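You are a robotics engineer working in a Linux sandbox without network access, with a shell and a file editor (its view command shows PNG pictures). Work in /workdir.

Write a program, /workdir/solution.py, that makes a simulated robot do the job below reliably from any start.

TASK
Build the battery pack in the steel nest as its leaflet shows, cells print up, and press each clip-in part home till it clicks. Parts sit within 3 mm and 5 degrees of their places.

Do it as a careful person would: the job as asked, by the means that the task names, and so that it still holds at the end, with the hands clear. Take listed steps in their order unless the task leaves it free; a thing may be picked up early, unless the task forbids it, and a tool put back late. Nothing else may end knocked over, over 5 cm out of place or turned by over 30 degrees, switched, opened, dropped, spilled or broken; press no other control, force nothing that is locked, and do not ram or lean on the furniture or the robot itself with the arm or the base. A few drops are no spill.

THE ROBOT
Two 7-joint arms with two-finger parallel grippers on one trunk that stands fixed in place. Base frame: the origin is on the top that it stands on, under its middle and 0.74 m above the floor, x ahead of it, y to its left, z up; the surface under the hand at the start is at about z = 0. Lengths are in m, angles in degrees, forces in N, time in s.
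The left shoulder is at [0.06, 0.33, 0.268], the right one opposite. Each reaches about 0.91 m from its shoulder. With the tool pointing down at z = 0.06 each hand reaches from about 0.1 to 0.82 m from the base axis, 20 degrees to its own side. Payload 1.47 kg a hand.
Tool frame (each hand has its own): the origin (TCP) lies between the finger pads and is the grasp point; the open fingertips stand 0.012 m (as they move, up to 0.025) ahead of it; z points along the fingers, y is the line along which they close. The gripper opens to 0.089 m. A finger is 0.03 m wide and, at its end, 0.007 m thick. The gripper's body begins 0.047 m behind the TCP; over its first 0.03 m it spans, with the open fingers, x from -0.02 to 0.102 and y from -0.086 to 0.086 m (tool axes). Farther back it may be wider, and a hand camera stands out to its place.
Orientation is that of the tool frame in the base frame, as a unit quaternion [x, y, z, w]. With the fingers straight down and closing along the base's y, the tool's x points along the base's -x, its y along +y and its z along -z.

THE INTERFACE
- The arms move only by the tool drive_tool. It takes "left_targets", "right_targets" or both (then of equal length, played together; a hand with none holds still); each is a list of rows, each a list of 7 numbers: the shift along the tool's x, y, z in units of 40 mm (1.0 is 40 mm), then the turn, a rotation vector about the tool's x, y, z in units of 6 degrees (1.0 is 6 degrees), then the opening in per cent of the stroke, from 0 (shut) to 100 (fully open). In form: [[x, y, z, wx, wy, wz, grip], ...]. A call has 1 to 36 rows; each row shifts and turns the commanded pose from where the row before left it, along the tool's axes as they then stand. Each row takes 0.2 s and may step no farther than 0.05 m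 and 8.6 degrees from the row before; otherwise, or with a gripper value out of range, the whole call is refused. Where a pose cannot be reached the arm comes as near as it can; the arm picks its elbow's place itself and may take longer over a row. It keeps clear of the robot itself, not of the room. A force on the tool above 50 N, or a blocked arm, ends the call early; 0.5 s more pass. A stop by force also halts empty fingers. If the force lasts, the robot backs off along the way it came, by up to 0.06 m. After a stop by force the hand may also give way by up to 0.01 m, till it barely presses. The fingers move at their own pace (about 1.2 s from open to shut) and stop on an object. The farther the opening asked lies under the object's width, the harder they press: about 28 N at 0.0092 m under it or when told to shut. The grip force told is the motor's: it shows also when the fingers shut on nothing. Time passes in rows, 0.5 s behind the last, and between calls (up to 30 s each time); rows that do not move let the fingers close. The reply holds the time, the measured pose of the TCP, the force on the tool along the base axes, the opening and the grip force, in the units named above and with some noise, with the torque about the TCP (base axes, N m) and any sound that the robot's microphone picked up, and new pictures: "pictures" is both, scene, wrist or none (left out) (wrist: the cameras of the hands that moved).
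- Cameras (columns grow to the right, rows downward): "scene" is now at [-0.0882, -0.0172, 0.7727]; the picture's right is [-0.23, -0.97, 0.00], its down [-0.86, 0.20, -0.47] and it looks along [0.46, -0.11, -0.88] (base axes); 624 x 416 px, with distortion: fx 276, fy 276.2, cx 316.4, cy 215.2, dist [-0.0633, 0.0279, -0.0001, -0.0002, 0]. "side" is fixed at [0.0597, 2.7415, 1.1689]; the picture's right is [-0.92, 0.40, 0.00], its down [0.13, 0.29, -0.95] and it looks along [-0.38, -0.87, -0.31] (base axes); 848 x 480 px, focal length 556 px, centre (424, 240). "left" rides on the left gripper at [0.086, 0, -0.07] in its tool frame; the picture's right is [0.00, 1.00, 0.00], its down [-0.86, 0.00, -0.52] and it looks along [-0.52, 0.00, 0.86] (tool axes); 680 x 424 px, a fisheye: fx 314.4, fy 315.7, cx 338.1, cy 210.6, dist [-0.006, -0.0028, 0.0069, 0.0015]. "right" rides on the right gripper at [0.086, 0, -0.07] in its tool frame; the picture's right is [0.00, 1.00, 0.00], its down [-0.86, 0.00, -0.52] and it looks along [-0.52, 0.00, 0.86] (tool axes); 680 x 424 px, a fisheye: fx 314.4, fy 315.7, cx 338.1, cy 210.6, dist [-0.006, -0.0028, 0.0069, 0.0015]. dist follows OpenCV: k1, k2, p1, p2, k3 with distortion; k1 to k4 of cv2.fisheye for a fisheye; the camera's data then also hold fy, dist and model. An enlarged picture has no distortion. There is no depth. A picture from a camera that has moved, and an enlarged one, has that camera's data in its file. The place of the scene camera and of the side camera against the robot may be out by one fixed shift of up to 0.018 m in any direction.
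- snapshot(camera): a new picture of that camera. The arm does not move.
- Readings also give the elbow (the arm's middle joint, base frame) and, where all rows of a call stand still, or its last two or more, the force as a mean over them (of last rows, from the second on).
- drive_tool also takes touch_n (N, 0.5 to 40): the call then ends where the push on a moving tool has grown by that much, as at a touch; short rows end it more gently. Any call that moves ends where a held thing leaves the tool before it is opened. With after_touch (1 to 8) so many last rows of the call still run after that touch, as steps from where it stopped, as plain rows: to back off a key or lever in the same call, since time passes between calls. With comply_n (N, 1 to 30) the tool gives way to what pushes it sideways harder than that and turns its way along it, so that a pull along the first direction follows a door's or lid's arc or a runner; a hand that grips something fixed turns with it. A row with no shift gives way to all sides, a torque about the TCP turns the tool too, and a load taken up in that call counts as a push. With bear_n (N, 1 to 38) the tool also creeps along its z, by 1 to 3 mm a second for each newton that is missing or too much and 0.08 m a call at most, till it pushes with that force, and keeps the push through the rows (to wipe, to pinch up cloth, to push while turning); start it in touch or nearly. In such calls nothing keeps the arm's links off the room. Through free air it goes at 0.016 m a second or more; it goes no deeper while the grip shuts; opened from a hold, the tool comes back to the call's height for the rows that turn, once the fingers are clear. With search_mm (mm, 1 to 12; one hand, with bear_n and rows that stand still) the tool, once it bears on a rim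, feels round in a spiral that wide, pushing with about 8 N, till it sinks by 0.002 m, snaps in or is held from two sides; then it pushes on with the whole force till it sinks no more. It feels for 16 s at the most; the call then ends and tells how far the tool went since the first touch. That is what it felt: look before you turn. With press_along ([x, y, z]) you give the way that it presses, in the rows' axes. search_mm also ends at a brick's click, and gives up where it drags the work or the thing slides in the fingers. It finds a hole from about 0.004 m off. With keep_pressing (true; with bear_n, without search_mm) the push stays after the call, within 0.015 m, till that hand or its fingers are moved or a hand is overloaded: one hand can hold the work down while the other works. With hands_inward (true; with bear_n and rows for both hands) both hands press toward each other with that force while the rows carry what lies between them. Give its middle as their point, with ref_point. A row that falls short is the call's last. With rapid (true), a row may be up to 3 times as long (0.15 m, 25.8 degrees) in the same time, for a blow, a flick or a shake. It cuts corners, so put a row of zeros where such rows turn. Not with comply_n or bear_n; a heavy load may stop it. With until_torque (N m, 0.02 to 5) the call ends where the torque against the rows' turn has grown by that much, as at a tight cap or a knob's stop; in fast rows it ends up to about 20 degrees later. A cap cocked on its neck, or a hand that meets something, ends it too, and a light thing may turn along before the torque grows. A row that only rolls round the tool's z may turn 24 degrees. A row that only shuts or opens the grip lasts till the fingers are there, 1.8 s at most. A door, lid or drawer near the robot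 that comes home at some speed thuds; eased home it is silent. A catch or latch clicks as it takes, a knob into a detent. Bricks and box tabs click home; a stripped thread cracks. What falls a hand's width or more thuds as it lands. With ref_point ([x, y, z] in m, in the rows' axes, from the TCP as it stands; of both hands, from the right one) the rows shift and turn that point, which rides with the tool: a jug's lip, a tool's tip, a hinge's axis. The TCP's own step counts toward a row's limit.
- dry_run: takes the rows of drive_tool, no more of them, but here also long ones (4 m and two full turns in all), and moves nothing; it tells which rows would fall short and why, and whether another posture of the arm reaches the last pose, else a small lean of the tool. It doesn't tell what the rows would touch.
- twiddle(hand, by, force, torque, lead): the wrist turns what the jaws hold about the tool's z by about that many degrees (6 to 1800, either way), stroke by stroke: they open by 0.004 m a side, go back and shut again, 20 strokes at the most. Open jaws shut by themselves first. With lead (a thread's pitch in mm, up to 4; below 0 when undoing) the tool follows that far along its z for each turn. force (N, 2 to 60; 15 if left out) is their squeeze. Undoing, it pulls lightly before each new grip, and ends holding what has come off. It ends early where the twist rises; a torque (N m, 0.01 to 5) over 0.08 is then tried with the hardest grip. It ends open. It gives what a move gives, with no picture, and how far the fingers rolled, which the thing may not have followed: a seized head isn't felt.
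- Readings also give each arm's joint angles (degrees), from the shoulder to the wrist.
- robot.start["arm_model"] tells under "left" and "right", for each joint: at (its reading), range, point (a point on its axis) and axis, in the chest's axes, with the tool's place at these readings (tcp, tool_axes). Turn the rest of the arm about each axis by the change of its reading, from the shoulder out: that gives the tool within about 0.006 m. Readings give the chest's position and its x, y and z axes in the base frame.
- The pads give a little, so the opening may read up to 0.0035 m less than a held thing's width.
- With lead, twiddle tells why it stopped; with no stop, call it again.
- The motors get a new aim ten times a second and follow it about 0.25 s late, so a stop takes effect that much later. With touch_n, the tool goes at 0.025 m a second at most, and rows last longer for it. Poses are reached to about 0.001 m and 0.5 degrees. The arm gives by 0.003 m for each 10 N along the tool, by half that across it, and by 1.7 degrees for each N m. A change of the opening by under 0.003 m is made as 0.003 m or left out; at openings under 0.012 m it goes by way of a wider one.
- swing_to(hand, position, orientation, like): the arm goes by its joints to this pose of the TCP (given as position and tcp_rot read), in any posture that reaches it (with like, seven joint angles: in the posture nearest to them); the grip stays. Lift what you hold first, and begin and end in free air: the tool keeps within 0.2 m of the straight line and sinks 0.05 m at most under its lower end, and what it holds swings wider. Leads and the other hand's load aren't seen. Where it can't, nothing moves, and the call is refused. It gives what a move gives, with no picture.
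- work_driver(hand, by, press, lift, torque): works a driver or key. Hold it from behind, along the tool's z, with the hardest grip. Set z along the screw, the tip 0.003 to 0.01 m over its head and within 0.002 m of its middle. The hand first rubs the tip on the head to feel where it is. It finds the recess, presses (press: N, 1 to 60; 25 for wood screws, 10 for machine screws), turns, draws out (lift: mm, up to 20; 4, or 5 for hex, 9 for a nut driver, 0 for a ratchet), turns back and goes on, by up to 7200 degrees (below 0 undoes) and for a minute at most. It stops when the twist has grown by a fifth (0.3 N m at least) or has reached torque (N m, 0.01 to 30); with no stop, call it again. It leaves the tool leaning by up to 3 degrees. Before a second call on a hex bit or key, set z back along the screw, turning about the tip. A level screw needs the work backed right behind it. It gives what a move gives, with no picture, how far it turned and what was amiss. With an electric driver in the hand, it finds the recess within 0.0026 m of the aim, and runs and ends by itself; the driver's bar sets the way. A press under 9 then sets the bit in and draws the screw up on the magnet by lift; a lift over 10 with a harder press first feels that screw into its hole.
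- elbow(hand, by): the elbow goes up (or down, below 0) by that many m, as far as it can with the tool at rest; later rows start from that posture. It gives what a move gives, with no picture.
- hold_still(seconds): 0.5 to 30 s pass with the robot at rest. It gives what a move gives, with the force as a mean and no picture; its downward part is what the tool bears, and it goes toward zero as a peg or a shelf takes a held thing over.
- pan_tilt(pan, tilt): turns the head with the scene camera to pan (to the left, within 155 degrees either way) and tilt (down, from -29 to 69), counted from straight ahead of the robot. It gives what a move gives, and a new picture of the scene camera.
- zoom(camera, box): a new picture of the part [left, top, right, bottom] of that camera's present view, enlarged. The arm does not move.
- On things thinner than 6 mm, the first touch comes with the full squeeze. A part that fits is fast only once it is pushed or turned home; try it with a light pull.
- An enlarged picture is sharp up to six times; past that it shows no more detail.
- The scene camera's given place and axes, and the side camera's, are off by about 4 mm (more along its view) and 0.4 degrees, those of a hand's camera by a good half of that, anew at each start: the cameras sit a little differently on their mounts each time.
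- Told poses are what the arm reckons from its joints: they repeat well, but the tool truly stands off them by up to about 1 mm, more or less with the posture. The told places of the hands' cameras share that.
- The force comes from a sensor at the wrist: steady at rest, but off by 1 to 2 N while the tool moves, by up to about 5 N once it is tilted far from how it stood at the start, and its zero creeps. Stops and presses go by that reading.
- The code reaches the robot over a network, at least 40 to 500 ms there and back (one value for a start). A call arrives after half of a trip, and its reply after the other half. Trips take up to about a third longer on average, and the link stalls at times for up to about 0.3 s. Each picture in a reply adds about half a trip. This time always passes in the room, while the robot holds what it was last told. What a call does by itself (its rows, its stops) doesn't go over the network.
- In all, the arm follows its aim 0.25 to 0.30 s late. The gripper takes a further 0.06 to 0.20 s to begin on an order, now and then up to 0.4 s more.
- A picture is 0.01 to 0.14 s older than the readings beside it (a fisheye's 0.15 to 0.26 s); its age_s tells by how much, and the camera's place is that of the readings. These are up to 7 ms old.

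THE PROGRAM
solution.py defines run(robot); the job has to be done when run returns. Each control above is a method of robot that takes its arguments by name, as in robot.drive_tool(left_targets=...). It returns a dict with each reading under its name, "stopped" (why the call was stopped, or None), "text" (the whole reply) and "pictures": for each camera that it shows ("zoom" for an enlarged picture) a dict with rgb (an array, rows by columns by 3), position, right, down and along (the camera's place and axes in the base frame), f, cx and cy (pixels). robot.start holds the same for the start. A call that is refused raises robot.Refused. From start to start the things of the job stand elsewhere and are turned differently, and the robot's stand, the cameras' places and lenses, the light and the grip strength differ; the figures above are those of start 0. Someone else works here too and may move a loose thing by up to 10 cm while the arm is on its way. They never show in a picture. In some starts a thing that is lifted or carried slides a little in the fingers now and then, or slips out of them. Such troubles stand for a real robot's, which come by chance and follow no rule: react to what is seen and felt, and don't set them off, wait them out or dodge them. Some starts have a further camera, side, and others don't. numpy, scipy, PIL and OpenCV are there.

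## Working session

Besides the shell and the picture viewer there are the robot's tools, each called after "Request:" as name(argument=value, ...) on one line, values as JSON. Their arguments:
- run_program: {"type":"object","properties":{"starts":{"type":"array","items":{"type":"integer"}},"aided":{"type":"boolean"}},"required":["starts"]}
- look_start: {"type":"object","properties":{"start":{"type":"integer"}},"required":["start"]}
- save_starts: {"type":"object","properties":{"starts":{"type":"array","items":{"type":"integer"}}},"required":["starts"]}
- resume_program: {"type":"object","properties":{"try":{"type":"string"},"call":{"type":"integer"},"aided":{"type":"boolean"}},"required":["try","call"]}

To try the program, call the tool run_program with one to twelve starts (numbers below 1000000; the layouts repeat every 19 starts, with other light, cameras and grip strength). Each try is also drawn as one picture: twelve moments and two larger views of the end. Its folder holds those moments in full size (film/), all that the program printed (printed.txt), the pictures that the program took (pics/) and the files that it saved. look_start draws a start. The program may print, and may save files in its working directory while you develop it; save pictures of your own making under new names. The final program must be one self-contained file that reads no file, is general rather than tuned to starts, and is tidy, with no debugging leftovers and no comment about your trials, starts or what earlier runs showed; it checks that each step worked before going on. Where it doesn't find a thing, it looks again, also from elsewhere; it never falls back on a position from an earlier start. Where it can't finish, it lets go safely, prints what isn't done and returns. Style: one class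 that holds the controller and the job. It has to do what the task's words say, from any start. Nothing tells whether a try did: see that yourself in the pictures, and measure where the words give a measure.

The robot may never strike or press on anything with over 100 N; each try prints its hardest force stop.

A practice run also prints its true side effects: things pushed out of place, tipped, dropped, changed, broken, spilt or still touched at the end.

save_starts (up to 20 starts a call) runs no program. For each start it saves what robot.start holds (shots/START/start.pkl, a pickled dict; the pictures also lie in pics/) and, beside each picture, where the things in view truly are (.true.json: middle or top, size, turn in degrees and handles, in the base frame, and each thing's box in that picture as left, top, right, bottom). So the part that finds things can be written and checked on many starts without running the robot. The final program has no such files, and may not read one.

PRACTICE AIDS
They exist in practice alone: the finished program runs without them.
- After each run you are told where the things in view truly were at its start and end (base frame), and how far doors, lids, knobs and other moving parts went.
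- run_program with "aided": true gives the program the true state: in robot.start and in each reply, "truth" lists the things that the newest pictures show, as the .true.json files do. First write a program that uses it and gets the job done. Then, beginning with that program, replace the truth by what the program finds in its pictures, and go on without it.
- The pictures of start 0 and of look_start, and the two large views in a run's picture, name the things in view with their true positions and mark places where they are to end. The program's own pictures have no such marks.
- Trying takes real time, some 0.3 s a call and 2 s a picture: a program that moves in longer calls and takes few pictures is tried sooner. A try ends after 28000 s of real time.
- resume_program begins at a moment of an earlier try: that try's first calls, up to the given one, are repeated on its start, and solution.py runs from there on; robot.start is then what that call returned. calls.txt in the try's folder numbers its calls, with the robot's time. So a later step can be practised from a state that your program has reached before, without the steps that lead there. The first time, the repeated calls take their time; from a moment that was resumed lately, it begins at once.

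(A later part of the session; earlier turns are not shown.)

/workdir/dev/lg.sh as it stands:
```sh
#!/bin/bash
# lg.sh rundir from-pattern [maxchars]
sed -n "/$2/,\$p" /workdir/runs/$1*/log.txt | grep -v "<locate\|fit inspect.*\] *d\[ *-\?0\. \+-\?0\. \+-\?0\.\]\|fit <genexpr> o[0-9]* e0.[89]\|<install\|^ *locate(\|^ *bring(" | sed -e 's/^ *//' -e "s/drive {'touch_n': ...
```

```bash
cd /workdir/dev; cat src/80_handle.py src/60_find.py
```

```text
    # ------------------------------------------------------------------------- handling parts

    def feel(self, hand, goal, force=3.0, step=1.5):
        """Moves gently toward the goal till something is in the way. Gives how far short of the goal that is."""
        way = unit((goal - self.aim[hand])[:3, 3])
        self.drive(hand, [goal], step, touch_n=force)
        return max(0, (goal - self.tool(hand))[:3, 3] @ way - RECOIL) if self.reading["stopped"] else 0

    def close_up(self, hand, shape, where):
        return self.photo(hand, carry(where, shape.middle[None])[0], shape.size / 2 + 12)

    def holding(self):
        """Whether something keeps the working hand's fingers from closing as far as they were told to."""
        hand = self.working
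        return self.reading[hand + "_grasp_force"] > 2 and self.gap(hand) > self.opening[hand] + 0.5

    def pick(self, part, plan):
        """Takes the part as planned and lifts it. False if it isn't in the hand then."""
        hand, shape, grasp = plan.hand, SHAPES[part.kind], plan.grasp
        up = unit(Z - grasp[2, 1] * grasp[:3, 1])
        lift = up * max(30, np.ptp(carry(part.pose, shape.corners)[:, 2]) + 14)
        self.take_over(hand)
        self.set_opening(hand, plan.width + 2 * SIDE_ROOM)
        if not self.travel(hand, shifted(grasp, lift), plan.joints, [grasp]):
            return False
        upright = np.abs(part.pose[2, :3])
        match = self.fit(shape, part.pose, [self.close_up(hand, shape, part.pose)], self.scenery(without=part), 4,
                         np.r_[3 - 2 * upright, 0.3 + 3 * upright], FIXED)
        if match.edges < 0.55 or apart(shape, match.pose, part.pose) > 6:
            return False
        grasp = match.pose @ inv(part.pose) @ grasp
        tips = carry(plan.grasp, wire_points(fingertips(self.opening[hand]), 4))
        room = np.min(tips[:, 2] - self.relief(0, without=part)(tips)) / up[2]
        self.drive(hand, [shifted(grasp, lift * 0.6)])
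        clear = self.feel(hand, shifted(grasp, 4 * up)) < 1
        beyond = room + 2 if room < 3 else 0
        short = self.feel(hand, shifted(grasp, -beyond * up), 2.5, 0.6) if clear else np.inf
        if short > beyond + 2.5:
            self.drive(hand, [shifted(grasp, lift)])
            return False
        if self.reading["stopped"]:
            grasp = shifted(grasp, (short - beyond + (room if beyond else LEAST_ROOM)) * up)
        self.drive(hand, [grasp])
        self.set_opening(hand, max(0, plan.width - SQUEEZE - 2 * (part.kind in SOFT)))
        while plan.rough and self.opening[hand] > 0 and self.reading[hand + "_grasp_force"] < (3 if part.kind in SOFT else 9):
            self.set_opening(hand, max(0, self.opening[hand] - 4))
        if not self.holding() or self.gap(hand) > plan.width + 3:
            self.set_opening(hand, plan.width + 2 * SIDE_ROOM)
            self.drive(hand, [shifted(grasp, lift)], 10)
            return False
        self.load = Record(hand=hand, part=part, pose=inv(plan.grip), width=plan.width, plan=plan)
        self.drive(hand, [shifted(grasp, lift)], 8)
        return True

    def measure_load(self):
        """Finds how the part lies in the hand, also if it has slid or turned there. False if that doesn't show."""
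        load, shape = self.load, SHAPES[self.load.part.kind]
        if load.plan.rough:
            return self.holding()
        view = self.close_up(load.hand, shape, self.tool(load.hand) @ load.pose)
        closing = np.abs(load.pose[1, :3])
        if load.part.kind in SOFT:
            squashed = np.diag([*(1 - np.round(closing) * (1 - self.gap(load.hand) / load.width)), 1])
            shape = shape_of(placed(shape.solids, pose(shape.middle) @ squashed @ pose(-shape.middle)))

        def best_of(slides, play):
            pivot, slack = pose((0, 0, finger_reach(load.width) - 5)), np.r_[play - (play - 0.4) * closing, 0.7 + 4 * play * closing]
            starts = [view.tool @ pivot @ pose((x, 0, z), pitch * Y) @ inv(pivot) @ load.pose for x, z, pitch in slides]
            return max((self.fit(shape, start, [view], [], 3, slack, FIXED) for start in starts),
                       key=lambda match: match.evidence + 0.3 * match.colour - 0.003 * match.strain)
        match = best_of([(0, 0, 0)], 1.0)
        if match.edges < 0.85 or match.strain > 3:
            match = best_of([(0, 0, 0), (-2.5, 0, 0), (2.5, 0, 0), (0, 0, -7), (0, 0, 7)], 1.5)
        if match.edges < 0.72:
            match = best_of(lattice((-6, 0, 6), (-6, 0, 6), (-30, -15, 0, 15, 30)), 3.0)
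        if match.edges > 0.55:
            load.pose = inv(view.tool) @ match.pose
        return match.edges > 0.55 and self.holding()

    def load_solids(self):
        return placed(DRAWINGS[self.load.part.kind], self.load.pose) if self.load else []

    def over(self, hand, target):
        """The tool's pose straight above the target at which the fingers and their load clear all round there."""
        points = carry(target, wire_points(fingertips(self.opening[hand]) + self.load_solids(), 8))
        return shifted(target, max(10, 10 + np.max(self.relief(45)(points) - points[:, 2])) * Z)

    def sight(self, target, joints, goal):
        """Takes the load to where the camera sees the goal's landmark well on the way to the target. Gives the landmark's pose."""
        hand, shape = self.load.hand, goal.landmark
        above, lens = self.over(hand, target), self.robot.start["pictures"][hand]
        screens = finger_solids(self.gap(hand)) + HAND_BODY[:1] + self.load_solids()

        def worth(tool):
            view = Record(rgb=lens["rgb"], f=lens["f"], centre=np.array([lens["cx"], lens["cy"]]),
                          camera=tool @ self.mount[hand], tool=tool, screens=screens)
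            facing = outline_seen(shape.edges, carry(inv(goal.origin), view.camera[None, :3, 3])[0])[1]
            shown = self.in_sight(shape, goal.origin, view, self.screens(view, []), shape.edges.points)
            return np.sqrt(np.mean(shown & facing)) - norm((tool - above)[:3, 3]) / 400
        sideways = unit(target[:3, 1] * [1, 1, 0])
        for tool in sorted((shifted(above, by * sideways + abs(by) / 3 * Z) for by in (0, -55, 55)), key=worth, reverse=True):
            if self.holding() and self.travel(hand, tool, joints, [above, target]):
                view = self.close_up(hand, shape, goal.origin)
                view.screens = screens
                match = self.fit(shape, goal.origin, [view], [], 5, (4, 4, 1.5, 0.15, 0.15, 1.5), FIXED)
                if match.edges > 0.5:
                    return match.pose
        return None

    def insert(self, target, slack):
        """Lowers the load to the target, feeling round for the way in if it lands on a rim. False if it finds none."""
        hand = self.load.hand
        self.drive(hand, [self.over(hand, target)], 15)
        for offset in PROBES:
            aimed = shifted(target, self.nest[:3, :3] @ offset)
            self.drive(hand, [shifted(aimed, (self.aim[hand] - aimed)[2, 3] * Z)])
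            clicks = self.clicks
            short = self.feel(hand, shifted(aimed, -1.5 * Z), 4.0, 1.2) - 1.5
            if self.clicks > clicks or short < slack and self.holding():
                return True
            if not self.holding():
                return False
            self.drive(hand, [shifted(aimed, (short + 2.5) * Z)])
        self.drive(hand, [self.over(hand, target)], 8)
        return False

    def ways_to(self, goals):
        """The goals' poses that the load can be brought to as it lies in the hand now, the best first."""
        hand, part, ways = self.load.hand, self.load.part, []
        for goal in goals:
            tools, widths = goal.poses @ inv(self.load.pose), np.full(len(goal.poses), self.load.width)
            joints, cost = self.awkwardness(part, hand, tools, widths)
            cost += self.tightness(part, shifted(tools, (goal.short + (1.5 if goal.landmark else 3)) * Z), widths, margin=0)
            cost += goal.costs + np.abs(joints - self.joints(hand)).max(1) / 250
            ways += [Record(goal=goal, pose=goal.poses[k], tool=tools[k], joints=joints[k], cost=cost[k])
                     for k in np.flatnonzero(np.isfinite(cost))]
        return sorted(ways, key=lambda way: way.cost)

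    def bring(self, goals):
        """Takes the load to the best of the goals and lets go of it there. False if it is still in the hand, or lost."""
        hand, part, unreached = self.load.hand, self.load.part, 0
        for _ in range(3):
            ways = self.ways_to(goals)[unreached:] if self.holding() else []
            if not ways:
                break
            way, slack, shift = ways[0], 8 + ways[0].goal.short, np.eye(4)
            if way.goal.landmark:
                origin = self.sight(way.tool, way.joints, way.goal)
                if origin is None:
                    unreached += 1
                    continue
                slack, shift = SLACK.get(part.kind, 1.5), origin @ inv(way.goal.origin)
            elif not self.travel(hand, self.over(hand, way.tool), way.joints, [way.tool]):
                unreached += 1
                continue
            before = self.load.pose
            if not self.measure_load():
                break
            if apart(SHAPES[part.kind], before, self.load.pose) < 2 and self.insert(shift @ way.pose @ inv(self.load.pose), slack):
                self.let_go()
                return True
        return False

    def let_go(self):
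        """Opens the fingers and draws them up and away."""
        hand, part, width = self.load.hand, self.load.part, self.load.width
        part.pose = self.tool(hand) @ self.load.pose
        self.load = None
        self.set_opening(hand, width + 2 * SIDE_ROOM)
        here = self.aim[hand]
        self.drive(hand, [shifted(here, (self.over(hand, here) - here)[2, 3] * unit(Z - here[2, 1] * here[:3, 1]))], 8)

    def put_away(self):
        """Frees the hand: sets the load down on the kit board, or else where it was taken from, or notes that it is lost."""
        hand, part, plan = self.load.hand, self.load.part, self.load.plan
        goals = [Record(**{**vars(goal), "costs": goal.costs + 3 * turns}) for turns in range(3) for goal in self.stages(part, hand, turns)]
        if self.bring(goals):
            return
        if self.holding():
            self.travel(hand, shifted(self.over(hand, plan.grasp), 15 * Z), plan.joints)
        if self.holding():
            self.feel(hand, shifted(self.aim[hand], -self.aim[hand][2, 3] * Z))
            self.let_go()
        else:
            part.last_seen = carry(self.tool(hand) @ self.load.pose, SHAPES[part.kind].middle[None])[0] * [1, 1, 0] + 13 * Z
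            part.pose, self.load = None, None
            self.drive(hand, [self.over(hand, self.aim[hand])], 8)

    def move(self, part, plan):
        """Carries the plan out. The hand is empty afterwards, whether that worked or not."""
        if not (self.pick(part, plan) and self.measure_load() and self.bring([plan.goal])):
            part.failed.append(plan.grasp)
        if self.load:
            self.put_away()

    def press(self, part):
        """Sets the shut fingertips on top of the part and presses it home."""
        shape = SHAPES[part.kind]
        summit = shape.corners[shape.corners[:, 2] > shape.high[2] - 0.5]
        spot = self.pack() @ part.seat @ pose((*(summit.min(0) + summit.max(0))[:2] / 2, shape.high[2]))
        tools = np.array([spot @ pose(turn=yaw * Z) @ POINTING_DOWN @ pose((x, 0, -finger_reach(0)))
                          for yaw in range(0, 360, 90) for x in (-9, -6, 0, 6, 9)])
        points = carry(tools, wire_points(fingertips(0), 3))
        tight = sum(weight * ((points[..., 2] - self.relief(margin, without=part)(points)).min(1) < 1)
                    for margin, weight in ((1.5, 100), (3.5, 3)))
        for hand in self.hands():
            joints, cost = self.awkwardness(part, hand, tools, np.zeros(len(tools)))
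            cost += tight + norm((tools - spot)[:, :2, 3], axis=1) / 4 + np.abs(joints - self.joints(hand)).max(1) / 250
            for k in np.argsort(cost)[:min(3, np.sum(cost < 100))]:
                self.take_over(hand)
                self.set_opening(hand, 0)
                if self.travel(hand, self.over(hand, tools[k]), joints[k], [shifted(tools[k], -15 * Z)]):
                    self.push(hand, tools[k], SLACK[part.kind] + 4)
                    return

    def push(self, hand, target, slack):
        """Pushes down onto the target, harder and harder, till something clicks.

        The arm gives under the load, sideways too, so it is steered to keep the push straight.
        """
        above, unloaded, clicks = self.aim[hand], self.force(hand), self.clicks
        if self.feel(hand, shifted(target, -2 * Z)) < slack + 2:
            contact = self.aim[hand]
            for _ in range(16):
                force = self.force(hand) - unloaded
                if self.clicks > clicks or force[2] > HARDEST_PUSH - 1:
                    break
                step = GIVE * force + 0.7 * (contact - self.tool(hand))[:3, 3]
                step[2] = -GIVE[2] * min(7, HARDEST_PUSH - force[2])
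                goal = shifted(self.aim[hand], step)
                self.call("drive_tool", **{hand + "_targets": self.rows(hand, [goal] * 3, 1, 8)})
                self.aim[hand] = self.tool(hand) if self.reading["stopped"] else goal
                if self.reading["stopped"]:
                    break
            self.drive(hand, [shifted(contact, ((self.tool(hand) - contact)[2, 3] + 1) * Z)], 4)
        self.drive(hand, [above], 8)

    # ------------------------------------------------------------------------- finding things

    def identify(self, part, views, centre, span, tries):
        """The pose within the span of the centre that explains the pictures best, as a judged match."""
        shape, others = SHAPES[part.kind], self.scenery(without=part)
        ground, under = self.relief(0, without=part), planes_of(others)
        starts = []
        for start in self.search(shape, views, centre, span, RESTING[part.kind], ground, shape.size / 22)[1]:
            if all(apart(shape, start, other) > 0.2 * shape.size for other in starts):
                starts.append(start)
            if len(starts) == tries:
                break

        def tried(start):
            match = self.fit(shape, start, views, others, max(3, shape.size / 12), (4, 4, 4, 15, 15, 15))
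            body = carry(match.pose, np.vstack([shape.corners, shape.edges.points]))
            sunk = np.mean(inside(under, body + 2 * Z) | (body[:, 2] < -2.5))
            afloat = np.min(body[:, 2] - ground(body)) - 3
            area, agreement = match.by_colour.get(MARKS.get(part.kind), (0, 0))
            match.marked = min(area / 20, 1) * (2 * agreement - 1)
            match.merit = match.evidence + 0.5 * match.colour + 0.15 * match.marked - 2 * sunk - 0.03 * max(0, afloat)
            return match
        best = max(map(tried, starts), key=lambda match: match.merit)
        return max([best, *map(tried, twins(shape, best.pose, (X, Y, Z))[1:])], key=lambda match: match.merit)

    def leads(self, part, views, places):
        """The best rough pose of the part round each place that shows its colour, with the picture; the best first."""
        shape, found = SHAPES[part.kind], []
        ground, turns = self.relief(0, without=part, columns=True), RESTING[part.kind]
        turns = turns[np.abs(turns[:, 2, :3]).max(1) > 0.99]
        off_centre = []
        for view in views:
            at = pixels(view, carry(inv(view.camera), places))
            clear = in_picture(view, at) & ~hidden(self.screens(view, []), places, view.camera[:3, 3])
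            off_centre.append(np.where(clear, np.abs(at / view.rgb.shape[1::-1] - 0.5).max(1), np.inf))
        for place, offs in zip(places, np.transpose(off_centre)):
            for k in np.argsort(offs)[:1 if offs.min() < 0.3 else 2]:
                if np.isfinite(offs[k]):
                    image, covered = self.flattened(views[k], place, 20, 2.0)
                    if np.sum(likeness(image / self.white(views[k].hand), shape.solids[0].colour) * covered) > shape.size / 2:
                        scores, poses = self.search(shape, [views[k]], place, 38, turns, ground, max(1.5, shape.size / 30))
                        found.append((scores[0], carry(poses[0], shape.middle[None])[0], views[k]))
        return [lead[1:] for lead in sorted(found, key=lambda lead: -lead[0])]

    def spot(self, part, views, places):
        """Looks for the part round the places, in pictures from above, and notes its rough pose or none."""
        shape, matches, tried = SHAPES[part.kind], [], []
        taken = part.mistaken + [self.middle_of(other) for other in self.parts if other is not part and other.kind == part.kind and other.pose is not None]
        for place, view in self.leads(part, views, places):
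            repeats = sum(norm(place - other) < 0.4 * shape.size for other in tried)
            if len(tried) < 6 and repeats < 2 and all(norm((place - other)[:2]) > 0.4 * shape.size for other in taken):
                tried.append(place)
                matches.append(self.identify(part, [view], place, 4 + shape.size / 6, 4))
        matches = sorted((match for match in matches if match.merit > 0.3), key=lambda match: -match.merit)
        part.pose = matches[0].pose if matches else None
        rivals = [match.merit for match in matches if apart(shape, match.pose, part.pose) > 1.5 * shape.size]
        return bool(matches) and matches[0].merit > max([0.6, *rivals]) + 0.25

    def middle_of(self, part):
        return carry(part.pose, SHAPES[part.kind].middle[None])[0]

    def find_kit(self):
        """Finds the kit board from high up, and then measures the nest on it from close by."""
        for place in np.array([[300.0, y, 0] for y in (-200, -480, 100, -340, -50, 400)]):
            self.nest, views = None, []
            view = self.look_at(place, 330, 560)
            if view is None:
                continue
            start = self.search(SHAPES["kit"], [view], place, 240, RESTING["kit"], self.relief(0), 6)[1][0]
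            match = self.fit(SHAPES["kit"], start, [view], [], 12, LEVEL)
            if match.evidence > 0.6:
                self.nest = shifted(match.pose, (8 - match.pose[2, 3]) * Z)
                for _ in range(3):
                    views += filter(None, [self.look_at(self.nest[:3, 3] + 15 * Z, 105, 260, 25, views)])
                match = self.fit(SHAPES["nest"], self.nest, views, [], 6, LEVEL)
                if match.edges > 0.6:
                    self.nest = pose(match.pose[:3, 3], turn_between(np.eye(4), match.pose)[2] * Z)
                    return True
        return False

    def survey(self, parts, slant=0):
        """Looks for the parts all over the kit board and round it. Gives those whose place is still in doubt."""
        tiles = carry(self.nest, np.array([[x, y, 0.0] for x, y in ((-240, -120), (-240, 140), (0, 140), (240, 140), (240, -120), (0, -120))]))
        views = list(filter(None, (self.look_at(tile, 175 + 2 * slant, 420, slant) for tile in tiles)))
        wider = 74 if slant else 0
        places = carry(self.nest, lattice(spaced(-330 - wider, 330 + wider, 74), spaced(-270 - wider, 215, 74), [5]))
        plainest_first = sorted(parts, key=lambda part: ("black", "white").index(colour) + 1 if (colour := DRAWINGS[part.kind][0].colour) in ("black", "white") else 0)
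        return [part for part in plainest_first if not self.spot(part, views, places)]

    def examine(self, part):
        """Measures the part from close by, from several sides. False if it isn't where it was thought to be."""
        shape, views, facing = SHAPES[part.kind], [], None
        centre = self.middle_of(part)
        for attempt in range(5):
            views += filter(None, [self.look_at(centre, shape.size / 2 + 20, max(185, 1.45 * shape.size), 32, views, facing)])
            if attempt == 0 or not views:
                continue
            match = self.identify(part, views[-3:], centre, 10 + shape.size / 8, 8)
            if match.edges < 0.66 or match.colour < 0.45:
                if attempt > 1 and (match.edges < 0.5 or match.colour < 0.3):
                    return False
                continue
            part.pose = self.settled(part, match.pose)
            centre, facing = self.middle_of(part), part.pose[:3, 2]
            if part.kind not in MARKS or match.marked > 0.4 or facing[2] < -0.5 or attempt == 4:
                return True
        return False

    def settled(self, part, where):
        """The measured pose, laid flat if it nearly is and set down on what is under it if it nearly rests there."""
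        shape = SHAPES[part.kind]
        where = max(twins(shape, where, SYMMETRIES.get(part.kind, ())), key=lambda twin: twin[2, 2])
        if apart(shape, where, levelled(shape, where)) < 1.2:
            where = levelled(shape, where)
        body = carry(where, np.vstack([shape.corners, shape.edges.points]))
        gap = np.min(body[:, 2] - self.relief(0, without=part)(body))
        return shifted(where, -gap * Z) if abs(gap) < 2.5 else where

    def locate(self, part):
        """Finds and measures the part: where it was, else round there, else anywhere."""
        for effort in range(6):
            if part.pose is not None:
                if self.examine(part):
                    return True
                part.last_seen, part.pose = self.middle_of(part), None
                part.mistaken = part.mistaken + [part.last_seen] if effort in (1, 2) else []
            if effort == 0 and part.last_seen is not None:
                view = self.look_at(part.last_seen, 175, 420)
                self.spot(part, [view] if view else [], part.last_seen * [1, 1, 0] + lattice(*[spaced(-148, 148, 74)] * 2, [13]))
            if part.pose is None and effort < 5:
                self.survey([part], (0, 0, 25, 0, 35)[effort])
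        return False
```

```bash
cd /workdir; ls runs | grep "^017"; cat dev/harness.py
```

```text
017_start39
017_start41
017_start42
017_start45
017_start47
017_start48
017_start49
017_start52
017_start54
017_start55


# ======================= development harness =======================
import time as _time, pickle as _pickle, traceback as _tb, sys as _sys
np.set_printoptions(suppress=True, linewidth=220, precision=1)
_LOG = open("log.txt", "w")
_S = Record(depth=0, calls=0, truth={}, t0=_time.time(), fits=[], n=0, b=None, gap=0)
def _log(*a):
    print("  " * _S.depth, *a, sep="", file=_LOG, flush=True)
class _Robot:
    def __init__(self, robot):
        self._r, self.start, self.Refused = robot, robot.start, robot.Refused
    def __getattr__(self, name):
        def call(**kw):
            _S.calls += 1
            try: r = getattr(self._r, name)(**kw)
            except self.Refused as e:
                _log(f"#{_S.calls} {name} REFUSED {e}"); raise
            for t in (r.get("truth") or {}).get("things", []) if isinstance(r.get("truth"), dict) else (r.get("truth") or []):
                _S.truth.setdefault(t["name"], []).append((_S.calls, t))
            if name in ("drive_tool", "swing_to"):
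                h = _S.b.working or "right"
                opts = {k: v for k, v in kw.items() if "targets" not in k and name == "drive_tool"}
                extra = [l for l in r["text"].split("\n") if any(w in l.lower() for w in ("sound", "click", "thud", "crack", "heard"))]
                up = [_sys._getframe(k).f_code.co_name for k in (2, 3)]
                if opts and (r["stopped"] or opts.get("touch_n") != 3) or r["stopped"] or up == ["set_opening", "pick"] and r[h+'_opening'] * 1000 < _S.gap - 1 or up[0] == "push" or extra or _VERBOSE and _S.depth > 1 and _S.b.load:
                    _log(f"#{_S.calls} {name[:5]} {opts} p{1000*np.array(r[h+'_position'])} F{np.array(r[h+'_wrist_force'])} gap{1000*r[h+'_opening']:.1f} g{r[h+'_grasp_force']:.0f} {'TOUCH' if 'changed by as much' in (r['stopped'] or '') else (r['stopped'] or '')[:170]} {extra or ''}")
                _S.gap = 1000 * r[h + '_opening']
            if name == "dry_run" and "fall short" in r["text"]:
                _log(f"#{_S.calls} dry: {r['text'].partition('(')[2][:70]!r}")
            return r
        return call
def _pose(T):
    b = _S.b
    if T is None: return "None"
    R = inv(b.nest) @ T if b.nest is not None else T
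    return f"{R[:3,3]}r{Rotation.from_matrix(R[:3,:3]).as_rotvec(degrees=True)}"
def _short(x):
    if isinstance(x, Record):
        if hasattr(x, "kind"): return x.kind
        if hasattr(x, "edges") and hasattr(x, "pose"): return f"e{x.edges:.2f} c{x.colour:.2f} ev{x.evidence:.2f} st{x.strain:.0f} {_pose(x.pose)}" + (f" mk{x.marked:.1f}" if hasattr(x, "marked") else "")
        if hasattr(x, "grasp"): return f"{x.hand} {'rough' if x.rough else 'stand' if not x.goal.landmark else 'holder' if x.goal.landmark is FUSE_HOLDER else 'SEAT'} cost{x.costs[0]:.1f} w{x.width:.1f} lean{angle_between(x.grasp[:3,2],-Z):.0f}/{angle_between((x.goal.poses[0]@x.grip)[:3,2],-Z):.0f} tip{carry(x.grip,np.array([[0,0,finger_reach(x.width)]]))[0]}"
        return "."
    if isinstance(x, np.ndarray) and x.shape == (4, 4): return f"{x[:3,3]}r{Rotation.from_matrix(x[:3,:3]).as_rotvec(degrees=True)}"
    if isinstance(x, (float, np.floating)): return f"{x:.2f}"
    if isinstance(x, (list, tuple)): return "[" + ",".join(_short(y) for y in x[:10]) + "]"
    if isinstance(x, np.ndarray): return "."
    return str(x)
def _wrap(name, enter=True, args=1):
    f = getattr(PackBuilder, name)
    def g(self, *a, **k):
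        head = f"{name}({','.join(_short(x) for x in a[:args])})"
        if enter and name not in ("sight", "measure_load", "insert"): _log(f"{head} @{_S.calls} t{_time.time()-_S.t0:.0f}")
        _S.depth += enter
        try: r = f(self, *a, **k)
        finally: _S.depth -= enter
        if name in ("locate", "examine", "spot"): tail = " " + _pose(a[0].pose)
        elif name == "measure_load": tail = " " + _short(self.load.pose)
        elif name == "inspect": tail = " " + (_short(inv(self.pack() @ a[0].seat) @ a[0].pose) + " off" + f"{norm(self.off_seat(a[0])[:, :2], axis=1).max():.1f},{self.off_seat(a[0])[:, 2].max():.1f}" if a[0].pose is not None else "LOST")
        else: tail = ""
        if name in ("sight", "measure_load", "pick", "bring", "insert") and r is not None and r is not False and name != "measure_load": return r
        if (name != "travel" or not r) and not (name == "feel" and not r) and name not in ("press", "put_away"): _log(f"{'<' + name if enter else head} -> {_short(r)}{tail}")
        return r
    setattr(PackBuilder, name, g)
for _n in ("find_kit", "survey", "locate", "pick", "bring", "insert", "press", "inspect", "install", "sight", "measure_load", "put_away"): _wrap(_n)
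for _n in ("spot", "best_plan", "feel", "travel", "park"): _wrap(_n, False)
_fit, _identify, _install = PackBuilder.fit, PackBuilder.identify, PackBuilder.install
def _overlay(b, shape, match, others, tag):
    ims = []
    for v in match.views[:3]:
        tr = b.trace(shape, match.pose, v, b.in_sight(shape, match.pose, v, b.screens(v, others), shape.edges.points), shape.size / 300)
        im = np.ascontiguousarray((255 * (v.rgb / 255.) ** 0.8).astype(np.uint8))
        sc = 400 / im.shape[0]; im = cv2.resize(im, None, fx=sc, fy=sc, interpolation=cv2.INTER_AREA)
        if tr:
            for q, s in zip((tr.at + .5) * sc - .5, np.max(tr.strengths * np.exp(-0.5 * (tr.offsets / 1.3) ** 2), 1)):
                cv2.circle(im, (int(q[0] * 16), int(q[1] * 16)), 12, (0, 255, 255) if s > 0.25 else (255, 0, 255), -1, cv2.LINE_AA, 4)
        ims.append(im[:400])
    _S.n += 1
    if ims: cv2.imwrite(f"o{_S.n:03d}_{tag}.jpg", np.hstack(ims)[..., ::-1])
    return f"o{_S.n:03d}"
def _fit2(self, shape, start, views, others, *a, **k):
    m = _fit(self, shape, start, views, others, *a, **k)
    caller = _sys._getframe(1).f_code.co_name
    if caller == "<listcomp>": caller = _sys._getframe(2).f_code.co_name
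    up = _sys._getframe(2).f_code.co_name
    if caller == "inspect" and a[0] < 3 and start[2, 3] - self.nest[2, 3] - 15 - next(p for p in self.parts if not p.home).seat[2, 3] > 1.5: pass
    elif caller not in ("tried", "<genexpr>") or caller == "<genexpr>" and np.allclose(start, views[0].tool @ self.load.pose) and a[1].max() < 5:
        _log(f"fit {caller} {_overlay(self, shape, m, others, caller.strip('<>'))} {_short(m)} d{(m.pose-start)[:3,3]}")
    return m
def _identify2(self, part, views, *a):
    m = _identify(self, part, views, *a)
    if len(views) > 1: _log(f"identify {_overlay(self, SHAPES[part.kind], m, self.scenery(without=part), 'id')} {_short(m)}")
    return m
def _install2(self, part):
    state = {k: v for k, v in vars(self).items() if k not in ("robot", "reading")}
    _pickle.dump((state, _S.calls), open(f"state{[p is part for p in self.parts].index(True)}.pkl", "wb"))
    return _install(self, part)
_photo = PackBuilder.photo
def _photo2(self, *a):
    v = _photo(self, *a)
    if _KEEP: _pickle.dump((_S.calls, v), open(f"v{_S.calls:04d}.pkl", "wb"))
    return v
PackBuilder.fit, PackBuilder.identify, PackBuilder.install, PackBuilder.photo = _fit2, _identify2, _install2, _photo2
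def run(robot):
    wrapped = _Robot(robot)
    if _RESUME: wrapped.start = _pickle.load(open(_RESUME.rsplit("/", 1)[0] + "/start.pkl", "rb"))
    _pickle.dump(dict(wrapped.start), open("start.pkl", "wb"))
    b = _S.b = PackBuilder(wrapped)
    try:
        if _RESUME:
            state, _S.calls = _pickle.load(open(_RESUME, "rb"))
            vars(b).update(state); b.reading = robot.start
            for p, q in zip(b.parts, PackBuilder(wrapped).parts): vars(p).update({k: v for k, v in vars(q).items() if k not in vars(p) or k == "seat"})
            for p in b.parts:
                if p.home: p.pose = b.pack() @ p.seat
            for part in b.parts:
                if not part.home and not b.install(part): print("Not done", part.kind); break
            b.park(b.working)
        else:
            b.run()
    except Exception:
        _log(_tb.format_exc()); print(_tb.format_exc()[-700:])
    _pickle.dump(_S.truth, open("truth.pkl", "wb"))
    print(f"calls {_S.calls} real {_time.time()-_S.t0:.0f}s home {sum(p.home for p in b.parts)}")
```

```bash
cd /workdir/dev; for s in 39 42 52; do echo "=== $s"; ./lg.sh 017_start$s "^install(fuse" 4200; done
```

```text
=== 39
install(fuse) @588 t894
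identify o081 e0.78 c0.71 ev0.70 st1 [219.9 83.2 3.6]r[95.4 -48.3 96.1] mk-0.0
best_plan(fuse) -> right rough cost12.6 w19.0 lean0/0 tip[-1.6 -0. 9.2]
pick(fuse) @596 t909
#597 drive {} p[353.1 -313. 100.] F[0.7 0.7 0.7] gap25.6 g0 
fit pick o082 e0.86 c1.00 ev0.78 st0 [220. 83.1 2.8]r[95.6 -47.6 95.5] d[-0.1 -0.1 0.3]
#604 t2.5 p[347.3 -305.2 33.4] F[0.7 0.3 1.1] gap25.6 g0 TOUCH 
feel(right) -> 3.38
#606 drive {} p[346.1 -305.1 33.3] F[0.5 0.2 0.6] gap18.4 g16 
<measure_load -> True [0. 9.2 22.5]r[69.3 69.3 -69.3]
<measure_load -> True [0. 9.2 22.5]r[69.3 69.3 -69.3]
#612 t4.0 p[401.7 -162.4 33.4] F[0.6 0.1 1.1] gap18.4 g16 TOUCH 
feel(right) -> 2.14
identify o083 e0.73 c0.99 ev0.66 st3 [78.2 138.4 3.7]r[41.8 84.4 -40.9] mk-0.0
best_plan(fuse) -> left holder cost8.9 w19.0 lean60/30 tip[-11.5 0. 9.2]
pick(fuse) @623 t947
park(right) -> True
fit calibrate o084 e0.80 c0.30 ev0.60 st1 [-795.4 -103.2 323.7]r[173.8 46.6 0.1] d[0. 0. -0.]
#628 drive {} p[165.6 715.1 330.5] F[0.5 0.1 -0.2] gap26.0 g0 
fit pick o085 e0.85 c0.94 ev0.78 st1 [77.1 137.4 3.1]r[41.4 83. -41.3] d[-1. 1.1 0.7]
#636 t2.5 p[384.5 -175. 33.4] F[0.4 0.6 0.3] gap26.0 g0 TOUCH 
feel(left) -> 2.03
#638 drive {} p[384.4 -174.9 33.7] F[0.4 0.1 -0.3] gap18.7 g16 
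<measure_load -> True [-4.4 0.1 38.2]r[0.2 -147.7 -0.3]
#642 dry: 'row 14: joint 3, 7 at its end (1 is at the shoulder); short by 0.007 m'
travel(left) -> False
fit sight o087 e0.86 c0.67 ev1.31 st1 [250.4 23.7 1.]r[-0.1 -0.1 -0.2] d[-1.3 -0.4 1.]
<measure_load -> True [-5.2 -0.1 39.]r[0.3 -147.1 0.1]
#656 t4.0 p[295. -305.4 37.6] F[-0.1 0.9 2.2] gap18.7 g17 
#664 dry: 'row 19: joint 3 at its end (1 is at the shoulder); short by 0.002 m an'
#665 dry: 'row 2: the arm is stretched; short by 0.019 m and 0.0 degrees; no clea'
identify o089 e0.78 c1.00 ev0.36 st0 [249.6 24. 1.2]r[0.5 3. 0.1] mk-0.0
best_plan(fuse) -> right SEAT cost3.1 w19.0 lean10/10 tip[-11.2 0. 14.8]
pick(fuse) @672 t1023
park(left) -> True
fit calibrate o090 e0.74 c1.00 ev0.52 st0 [634.5 -107.8 323.3]r[47. 173.6 0.3] d[-0. -0. -0.]
#678 drive {} p[164.4 -714.8 330.1] F[0.2 0.3 0.9] gap26.0 g0 
fit pick o091 e0.56 c0.95 ev0.23 st2 [250.4 24.8 2.1]r[0. 0.3 -0.4] d[0.8 -0.3 1.]
#685 t2.5 p[296.2 -323.9 46.9] F[0.6 0.2 1.1] gap26.0 g0 
#687 drive {} p[296.3 -323.9 47.] F[0.5 0.3 1.2] gap18.7 g17 
<measure_load -> True [-14.4 0. 38.]r[0.1 173.1 0.]
fit sight o093 e0.82 c0.72 ev1.95 st2 [-1.3 0.5 16.6]r[0.1 0.1 0.] d[0.5 1.3 1.6]
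<measure_load -> True [-14.2 0. 37.9]r[0.2 173.2 0.1]
#699 t4.0 p[271.5 -106.6 83.] F[0.2 0.6 1.6] gap18.7 g17 TOUCH 
feel(right) -> 6.27
inspect(fuse) @701 t1069
fit inspect o096 e0.36 c0.49 ev0.06 st1 [39.6 -1.1 28.9]r[-0.3 -0. -0.9] d[-1.1 -0.6 -0.7]
<inspect -> None LOST
spot(fuse) -> False [39.2 1.7 38.9]r[0. -0.1 -4.6]
identify o097 e0.29 c0.70 ev-0.01 st1 [44.8 -14.3 40.8]r[-14.5 -123.1 -125.2] mk-0.0
identify o098 e0.62 c0.84 ev0.32 st15 [38.7 0.1 37.1]r[33.1 0.9 172.8] mk-0.0
identify o099 e0.20 c0.07 ev-0.09 st2 [22.9 16.2 41.8]r[-62.7 80. -75.4] mk-0.0
survey([fuse]) @731 t1106
#732 dry: 'row 11: the arm would meet the other arm; short by 0.015 m and 2.0 deg'
travel(right) -> False
#733 dry: 'row 12: the arm would meet the other arm; short by 0.016 m and 4.0 deg'
travel(right) -> False
spot(fuse) -> False None
<survey -> [fuse]
survey([fuse]) @757 t1130
spot(fuse) -> False None
<survey -> [fuse]
survey([fuse]) @781 t1149
spot(fuse) -> False None
<survey -> [fuse]
survey([fuse]) @805 t1170
spot(fuse) -> False [34. -20.5 26.4]r[24.9 21.7 -86.8]
<survey -> [fuse]
identify o100 e0.31 c0.02 ev0.01 st3 [22.2 -14.2 26.3]r[63.3 -60.3 73.7] mk-0.0
identify o101 e0.32 c0.00 ev0.01 st1 [39.8 -27. 14.1]r[15.5 -15.5 89.] mk-0.0
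park(right) -> True
=== 42
install(fuse) @471 t759
identify o071 e0.81 c0.94 ev0.73 st1 [232.7 226.7 -4.9]r[125.7 -4.1 123.9] mk-0.0
best_plan(fuse) -> right rough cost15.0 w19.0 lean20/20 tip[3.8 -14.6 9.2]
pick(fuse) @479 t772
#480 drive {} p[455.2 -325.5 93.8] F[0.1 -0.1 0.6] gap26.0 g0 
fit pick o072 e0.91 c0.99 ev0.51 st0 [233. 226.4 -4.9]r[125.1 -4.8 125.] d[-0.3 -0.4 0.6]
#488 t2.5 p[502.1 -322.7 28.8] F[-0.3 -0.1 0.9] gap26.0 g0 TOUCH 
feel(right) -> 2.25
#490 drive {} p[503.5 -321.9 28.8] F[-0.4 0.1 0.5] gap18.4 g19 
<measure_load -> True [15. 9.2 22.6]r[58.6 83.7 -83.7]
<measure_load -> True [15. 9.2 22.6]r[58.6 83.7 -83.7]
#496 t4.0 p[215.9 59.4 37.4] F[-0.4 -0.2 0.9] gap18.4 g18 TOUCH 
feel(right) -> 1.64
identify o073 e0.80 c0.99 ev0.80 st1 [-150.9 -55.1 3.]r[107.9 -33.3 107.6] mk-0.0
best_plan(fuse) -> left holder cost8.9 w19.0 lean60/30 tip[11.5 0. 9.2]
pick(fuse) @507 t824
park(right) -> True
fit calibrate o074 e0.76 c0.85 ev0.55 st2 [-795.3 -105.8 322.8]r[-173.8 -46.6 -0.1] d[0. 0. -0.]
#512 drive {} p[163.8 715. 330.2] F[0.2 -0.3 -0.2] gap26.0 g0 
fit pick o075 e0.83 c1.00 ev0.70 st0 [-150.4 -55.2 2.3]r[108. -33.1 107.7] d[-0. -0.5 -0.1]
#520 t2.5 p[198. 45.7 33.3] F[2.1 -1.3 -0.7] gap26.0 g0 TOUCH 
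feel(left) -> 2.16
#522 drive {} p[198.8 45.4 33.4] F[1.9 -1.4 -0.9] gap18.8 g17 
fit <genexpr> o076 e0.79 c1.00 ev0.57 st1 [-149.8 -55.4 32.5]r[109.9 -34.1 106.1] d[-0.3 -0.3 0.]
<measure_load -> True [-5.6 -0.1 37.4]r[173. -0.2 -49.6]
fit sight o077 e0.83 c1.00 ev1.03 st1 [251. 24.8 1.1]r[0. -0.1 -0.2] d[-0.2 -1. 1.1]
<measure_load -> True [-5.7 -0.1 37.5]r[172.7 -0.8 -49.4]
#534 t4.0 p[296.4 -306.6 38.1] F[1.1 1.1 0.4] gap18.8 g16 TOUCH 
feel(left) -> 1.25
identify o079 e0.79 c0.97 ev0.44 st1 [250. 25.2 0.5]r[0.7 -0.4 179.9] mk-0.0
best_plan(fuse) -> right SEAT cost3.1 w19.0 lean10/10 tip[11.2 0. 14.8]
pick(fuse) @545 t889
park(left) -> True
fit calibrate o080 e0.77 c1.00 ev0.56 st0 [633.7 -106.7 322.]r[127.2 127.1 0.3] d[-0. 0. 0.]
#551 drive {} p[164.8 -714. 329.3] F[-0.6 -0.1 0.1] gap26.0 g0 
fit pick o081 e0.91 c0.99 ev0.53 st0 [249.9 24.9 0.4]r[0.2 0. 179.9] d[-0.2 0.2 -0.]
#558 t2.5 p[296.4 -323.3 46.4] F[-0.4 -0.3 0.3] gap26.0 g0 
#560 drive {} p[296.3 -323.3 46.4] F[-0.3 -0.4 0.3] gap18.8 g17 
<measure_load -> True [-14.4 -0.2 38.1]r[-179.3 0.5 -13.5]
fit sight o083 e0.84 c0.79 ev2.05 st2 [-1.8 0.6 16.9]r[-0. 0.1 -0.2] d[0.6 1.8 1.9]
<measure_load -> True [-14.3 -0.2 38.]r[-179.4 0.8 -13.2]
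#572 t4.0 p[271.5 -110.1 82.3] F[-0.2 -0.8 0.5] gap18.8 g16 TOUCH 
feel(right) -> 4.29
inspect(fuse) @574 t937
fit inspect o086 e0.60 c0.86 ev0.23 st2 [39.8 0.3 32.2]r[-0.3 -0.7 -0.7] d[0.3 -0.8 2.6]
<inspect -> None [-0.6 0.6 6.8]r[0.1 -1.3 -0.6] off1.2,6.9
identify o087 e0.41 c0.72 ev0.14 st0 [24. 1.4 51.1]r[-0.3 99.3 -2.8] mk-0.0
identify o088 e0.40 c0.69 ev0.13 st1 [24.1 1. 50.9]r[0.5 99.6 -0.] mk-0.0
spot(fuse) -> False [37.3 1.5 45.8]r[-0.3 0.1 -0.8]
identify o089 e0.42 c0.73 ev0.12 st0 [37.5 -8.7 50.2]r[-1.5 112.8 138.9] mk-0.0
identify o090 e0.45 c0.77 ev0.16 st7 [34.1 0.8 38.2]r[0.3 6.6 -0.1] mk-0.0
survey([fuse]) @612 t987
spot(fuse) -> False None
<survey -> [fuse]
survey([fuse]) @636 t1010
spot(fuse) -> False None
<survey -> [fuse]
survey([fuse]) @660 t1030
spot(fuse) -> False None
<survey -> [fuse]
survey([fuse]) @685 t1061
#695 dry: 'row 13: joint 3, 7 at its end (1 is at the shoulder); short by 0.01 m '
#698 dry: 'row 20: joint 3, 7 at its end (1 is at the shoulder); short by 0.018 m'
spot(fuse) -> False None
<survey -> [fuse]
park(right) -> True
=== 52
install(fuse) @471 t813
identify o069 e0.80 c0.98 ev0.68 st1 [290.6 74. -1.9]r[-51.8 -53.4 -27.7] mk-0.0
best_plan(fuse) -> right rough cost14.2 w22.0 lean0/0 tip[1.9 -0.1 10.]
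pick(fuse) @479 t832
#480 drive {} p[355.9 -375.4 100.3] F[-0.1 -0.4 0.] gap28.9 g0 
fit pick o070 e0.77 c1.00 ev0.56 st0 [290.7 73.5 -2.7]r[-52.1 -53.4 -27.9] d[-0.5 -0.1 0.8]
#487 t2.5 p[351.9 -366.4 33.] F[0. -0.3 0.3] gap28.9 g0 TOUCH 
feel(right) -> 3.23
#489 drive {} p[352. -366.3 33.2] F[0. 0. 0.8] gap16.6 g0 
#490 drive {} p[351.5 -367.2 33.2] F[-0.2 -0.3 0.2] gap12.9 g0 
#491 drive {} p[351.5 -367.2 33.2] F[-0.2 -0.3 0.] gap9.2 g0 
#492 drive {} p[351.6 -367.2 33.2] F[-0.1 -0.3 0.2] gap4.4 g0 
#493 drive {} p[351.6 -367.2 33.1] F[-0.2 -0.4 0.2] gap0.0 g23 
<pick -> False
identify o071 e0.81 c0.92 ev0.74 st1 [299.4 74.7 -4.3]r[-101. 42.6 100.1] mk-0.0
best_plan(fuse) -> right rough cost16.0 w25.0 lean20/20 tip[-2.9 -13.2 2.3]
pick(fuse) @504 t874
#505 drive {} p[350.6 -378.7 99.1] F[-0.2 -0.3 0.1] gap31.8 g0 
fit pick o072 e0.81 c0.89 ev0.58 st1 [299.6 74.5 -3.9]r[-100.9 42. 100.5] d[-0.2 -0.2 0.6]
#513 t2.5 p[353.8 -379.3 28.5] F[-0.1 -0.5 0.] gap31.8 g0 TOUCH 
feel(right) -> 3.54
#515 drive {} p[353.5 -379.5 29.4] F[-0.4 -1.5 0.9] gap18.9 g11 
<pick -> False
identify o073 e0.83 c0.99 ev0.74 st3 [293.8 72.2 -3.7]r[-81.3 62. 80.6] mk-0.0
best_plan(fuse) -> right rough cost13.4 w23.0 lean0/0 tip[3.5 -8.8 7.2]
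pick(fuse) @527 t909
#528 drive {} p[350.5 -384.6 95.9] F[-0.2 -0.5 0.] gap30.0 g0 
fit pick o074 e0.87 c0.98 ev0.71 st0 [294. 72.2 -3.8]r[-80.8 61.3 80.7] d[0. -0.3 0.2]
#536 t2.5 p[351.6 -380.1 25.] F[-0.1 -0.6 0.3] gap30.0 g0 TOUCH 
feel(right) -> 3.92
#538 drive {} p[351.5 -380.1 25.2] F[0.1 -0.7 0.8] gap18.5 g1 
<measure_load -> True [6.6 -9.3 20.4]r[-80.2 -61.5 -80.2]
<measure_load -> True [6.6 -9.3 20.4]r[-80.2 -61.5 -80.2]
#545 t4.0 p[211.2 53.8 33.] F[-0.2 -0.7 0.7] gap18.5 g15 TOUCH 
feel(right) -> 4.42
identify o075 e0.82 c0.98 ev0.74 st5 [-143.7 -67.7 3.3]r[-70.3 69.2 70.] mk-0.0
best_plan(fuse) -> right holder cost9.1 w19.0 lean60/30 tip[-11.5 0. 9.2]
pick(fuse) @556 t954
#557 drive {} p[189. 33.7 100.6] F[-0.2 -0.7 0.2] gap25.5 g0 
fit pick o076 e0.86 c0.54 ev0.74 st2 [-144. -67.9 3.7]r[-70.1 68.9 70.] d[-0.2 0.3 1.2]
#564 t2.5 p[231.3 64.7 33.4] F[-0.6 -1. 1.] gap25.5 g0 TOUCH 
feel(right) -> 2.14
#566 drive {} p[232. 64.9 33.2] F[-0.4 -0.8 0.3] gap18.9 g16 
<measure_load -> True [-5.3 0.1 38.6]r[0.1 -148.1 -0.2]
fit sight o078 e0.87 c0.96 ev1.13 st1 [250.3 25.9 1.5]r[-0. -0.1 0.1] d[0.9 -0.3 1.5]
<measure_load -> True [-4.9 0.1 38.2]r[0.5 -148.2 -0.3]
#578 t4.0 p[295.5 -305.9 37.6] F[-0.4 -0.3 0.4] gap18.9 g16 TOUCH 
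feel(right) -> 0.54
identify o080 e0.80 c0.97 ev0.45 st1 [249.9 26.1 1.7]r[-7.4 -0.6 179.8] mk-0.0
best_plan(fuse) -> right SEAT cost3.2 w19.0 lean5/5 tip[9.6 0. 14.5]
pick(fuse) @589 t1007
#590 drive {} p[294.5 -342.9 111.7] F[-0.1 -0.6 0.1] gap25.5 g0 
fit pick o081 e0.75 c0.99 ev0.40 st1 [247.8 25.9 1.]r[0.1 0.1 180.] d[-0.1 1.3 -0.6]
#597 t2.5 p[295.8 -320.1 44.9] F[-0.3 -0.9 0.3] gap25.5 g0 
#599 drive {} p[296.1 -320. 45.9] F[-0.5 -0.7 0.3] gap18.9 g16 
<measure_load -> True [12.3 -0.1 37.3]r[-0.5 -168.9 0.3]
fit sight o083 e0.84 c0.74 ev1.51 st3 [-0.9 0.8 16.8]r[-0. 0.2 -0.1] d[0.8 0.9 1.8]
<measure_load -> True [12.5 -0. 37.]r[-0.9 -169.1 0.5]
#611 t4.0 p[271. -112.1 81.8] F[-0.5 -0.8 -0.1] gap18.9 g16 TOUCH 
feel(right) -> 6.05
inspect(fuse) @613 t1046
fit inspect o086 e0.64 c0.68 ev0.25 st0 [38.8 0. 30.]r[-0.9 1.2 -0.1] d[0. 0.2 0.4]
<inspect -> None [-0.4 0.6 7.2]r[0.6 2. -0.9] off0.8,7.4
identify o087 e0.48 c0.62 ev0.15 st0 [47. 7.5 28.4]r[7.5 9.5 -177.2] mk-0.0
identify o088 e0.47 c0.46 ev0.14 st2 [39.3 1.1 28.5]r[-0.9 0.1 -1.3] mk-0.0
spot(fuse) -> True [39.3 1. 40.]r[-0.9 -2.3 -1.]
identify o089 e0.33 c0.41 ev0.03 st1 [46.4 8.6 42.9]r[6.8 -175.3 -22.2] mk-0.0
identify o090 e0.33 c0.35 ev0.03 st2 [44.2 21.3 37.2]r[6.9 106.1 -128.8] mk-0.0
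survey([fuse]) @650 t1092
spot(fuse) -> False None
<survey -> [fuse]
survey([fuse]) @674 t1115
spot(fuse) -> False None
<survey -> [fuse]
survey([fuse]) @698 t1135
spot(fuse) -> False None
<survey -> [fuse]
survey([fuse]) @722 t1158
spot(fuse) -> False None
<su
```

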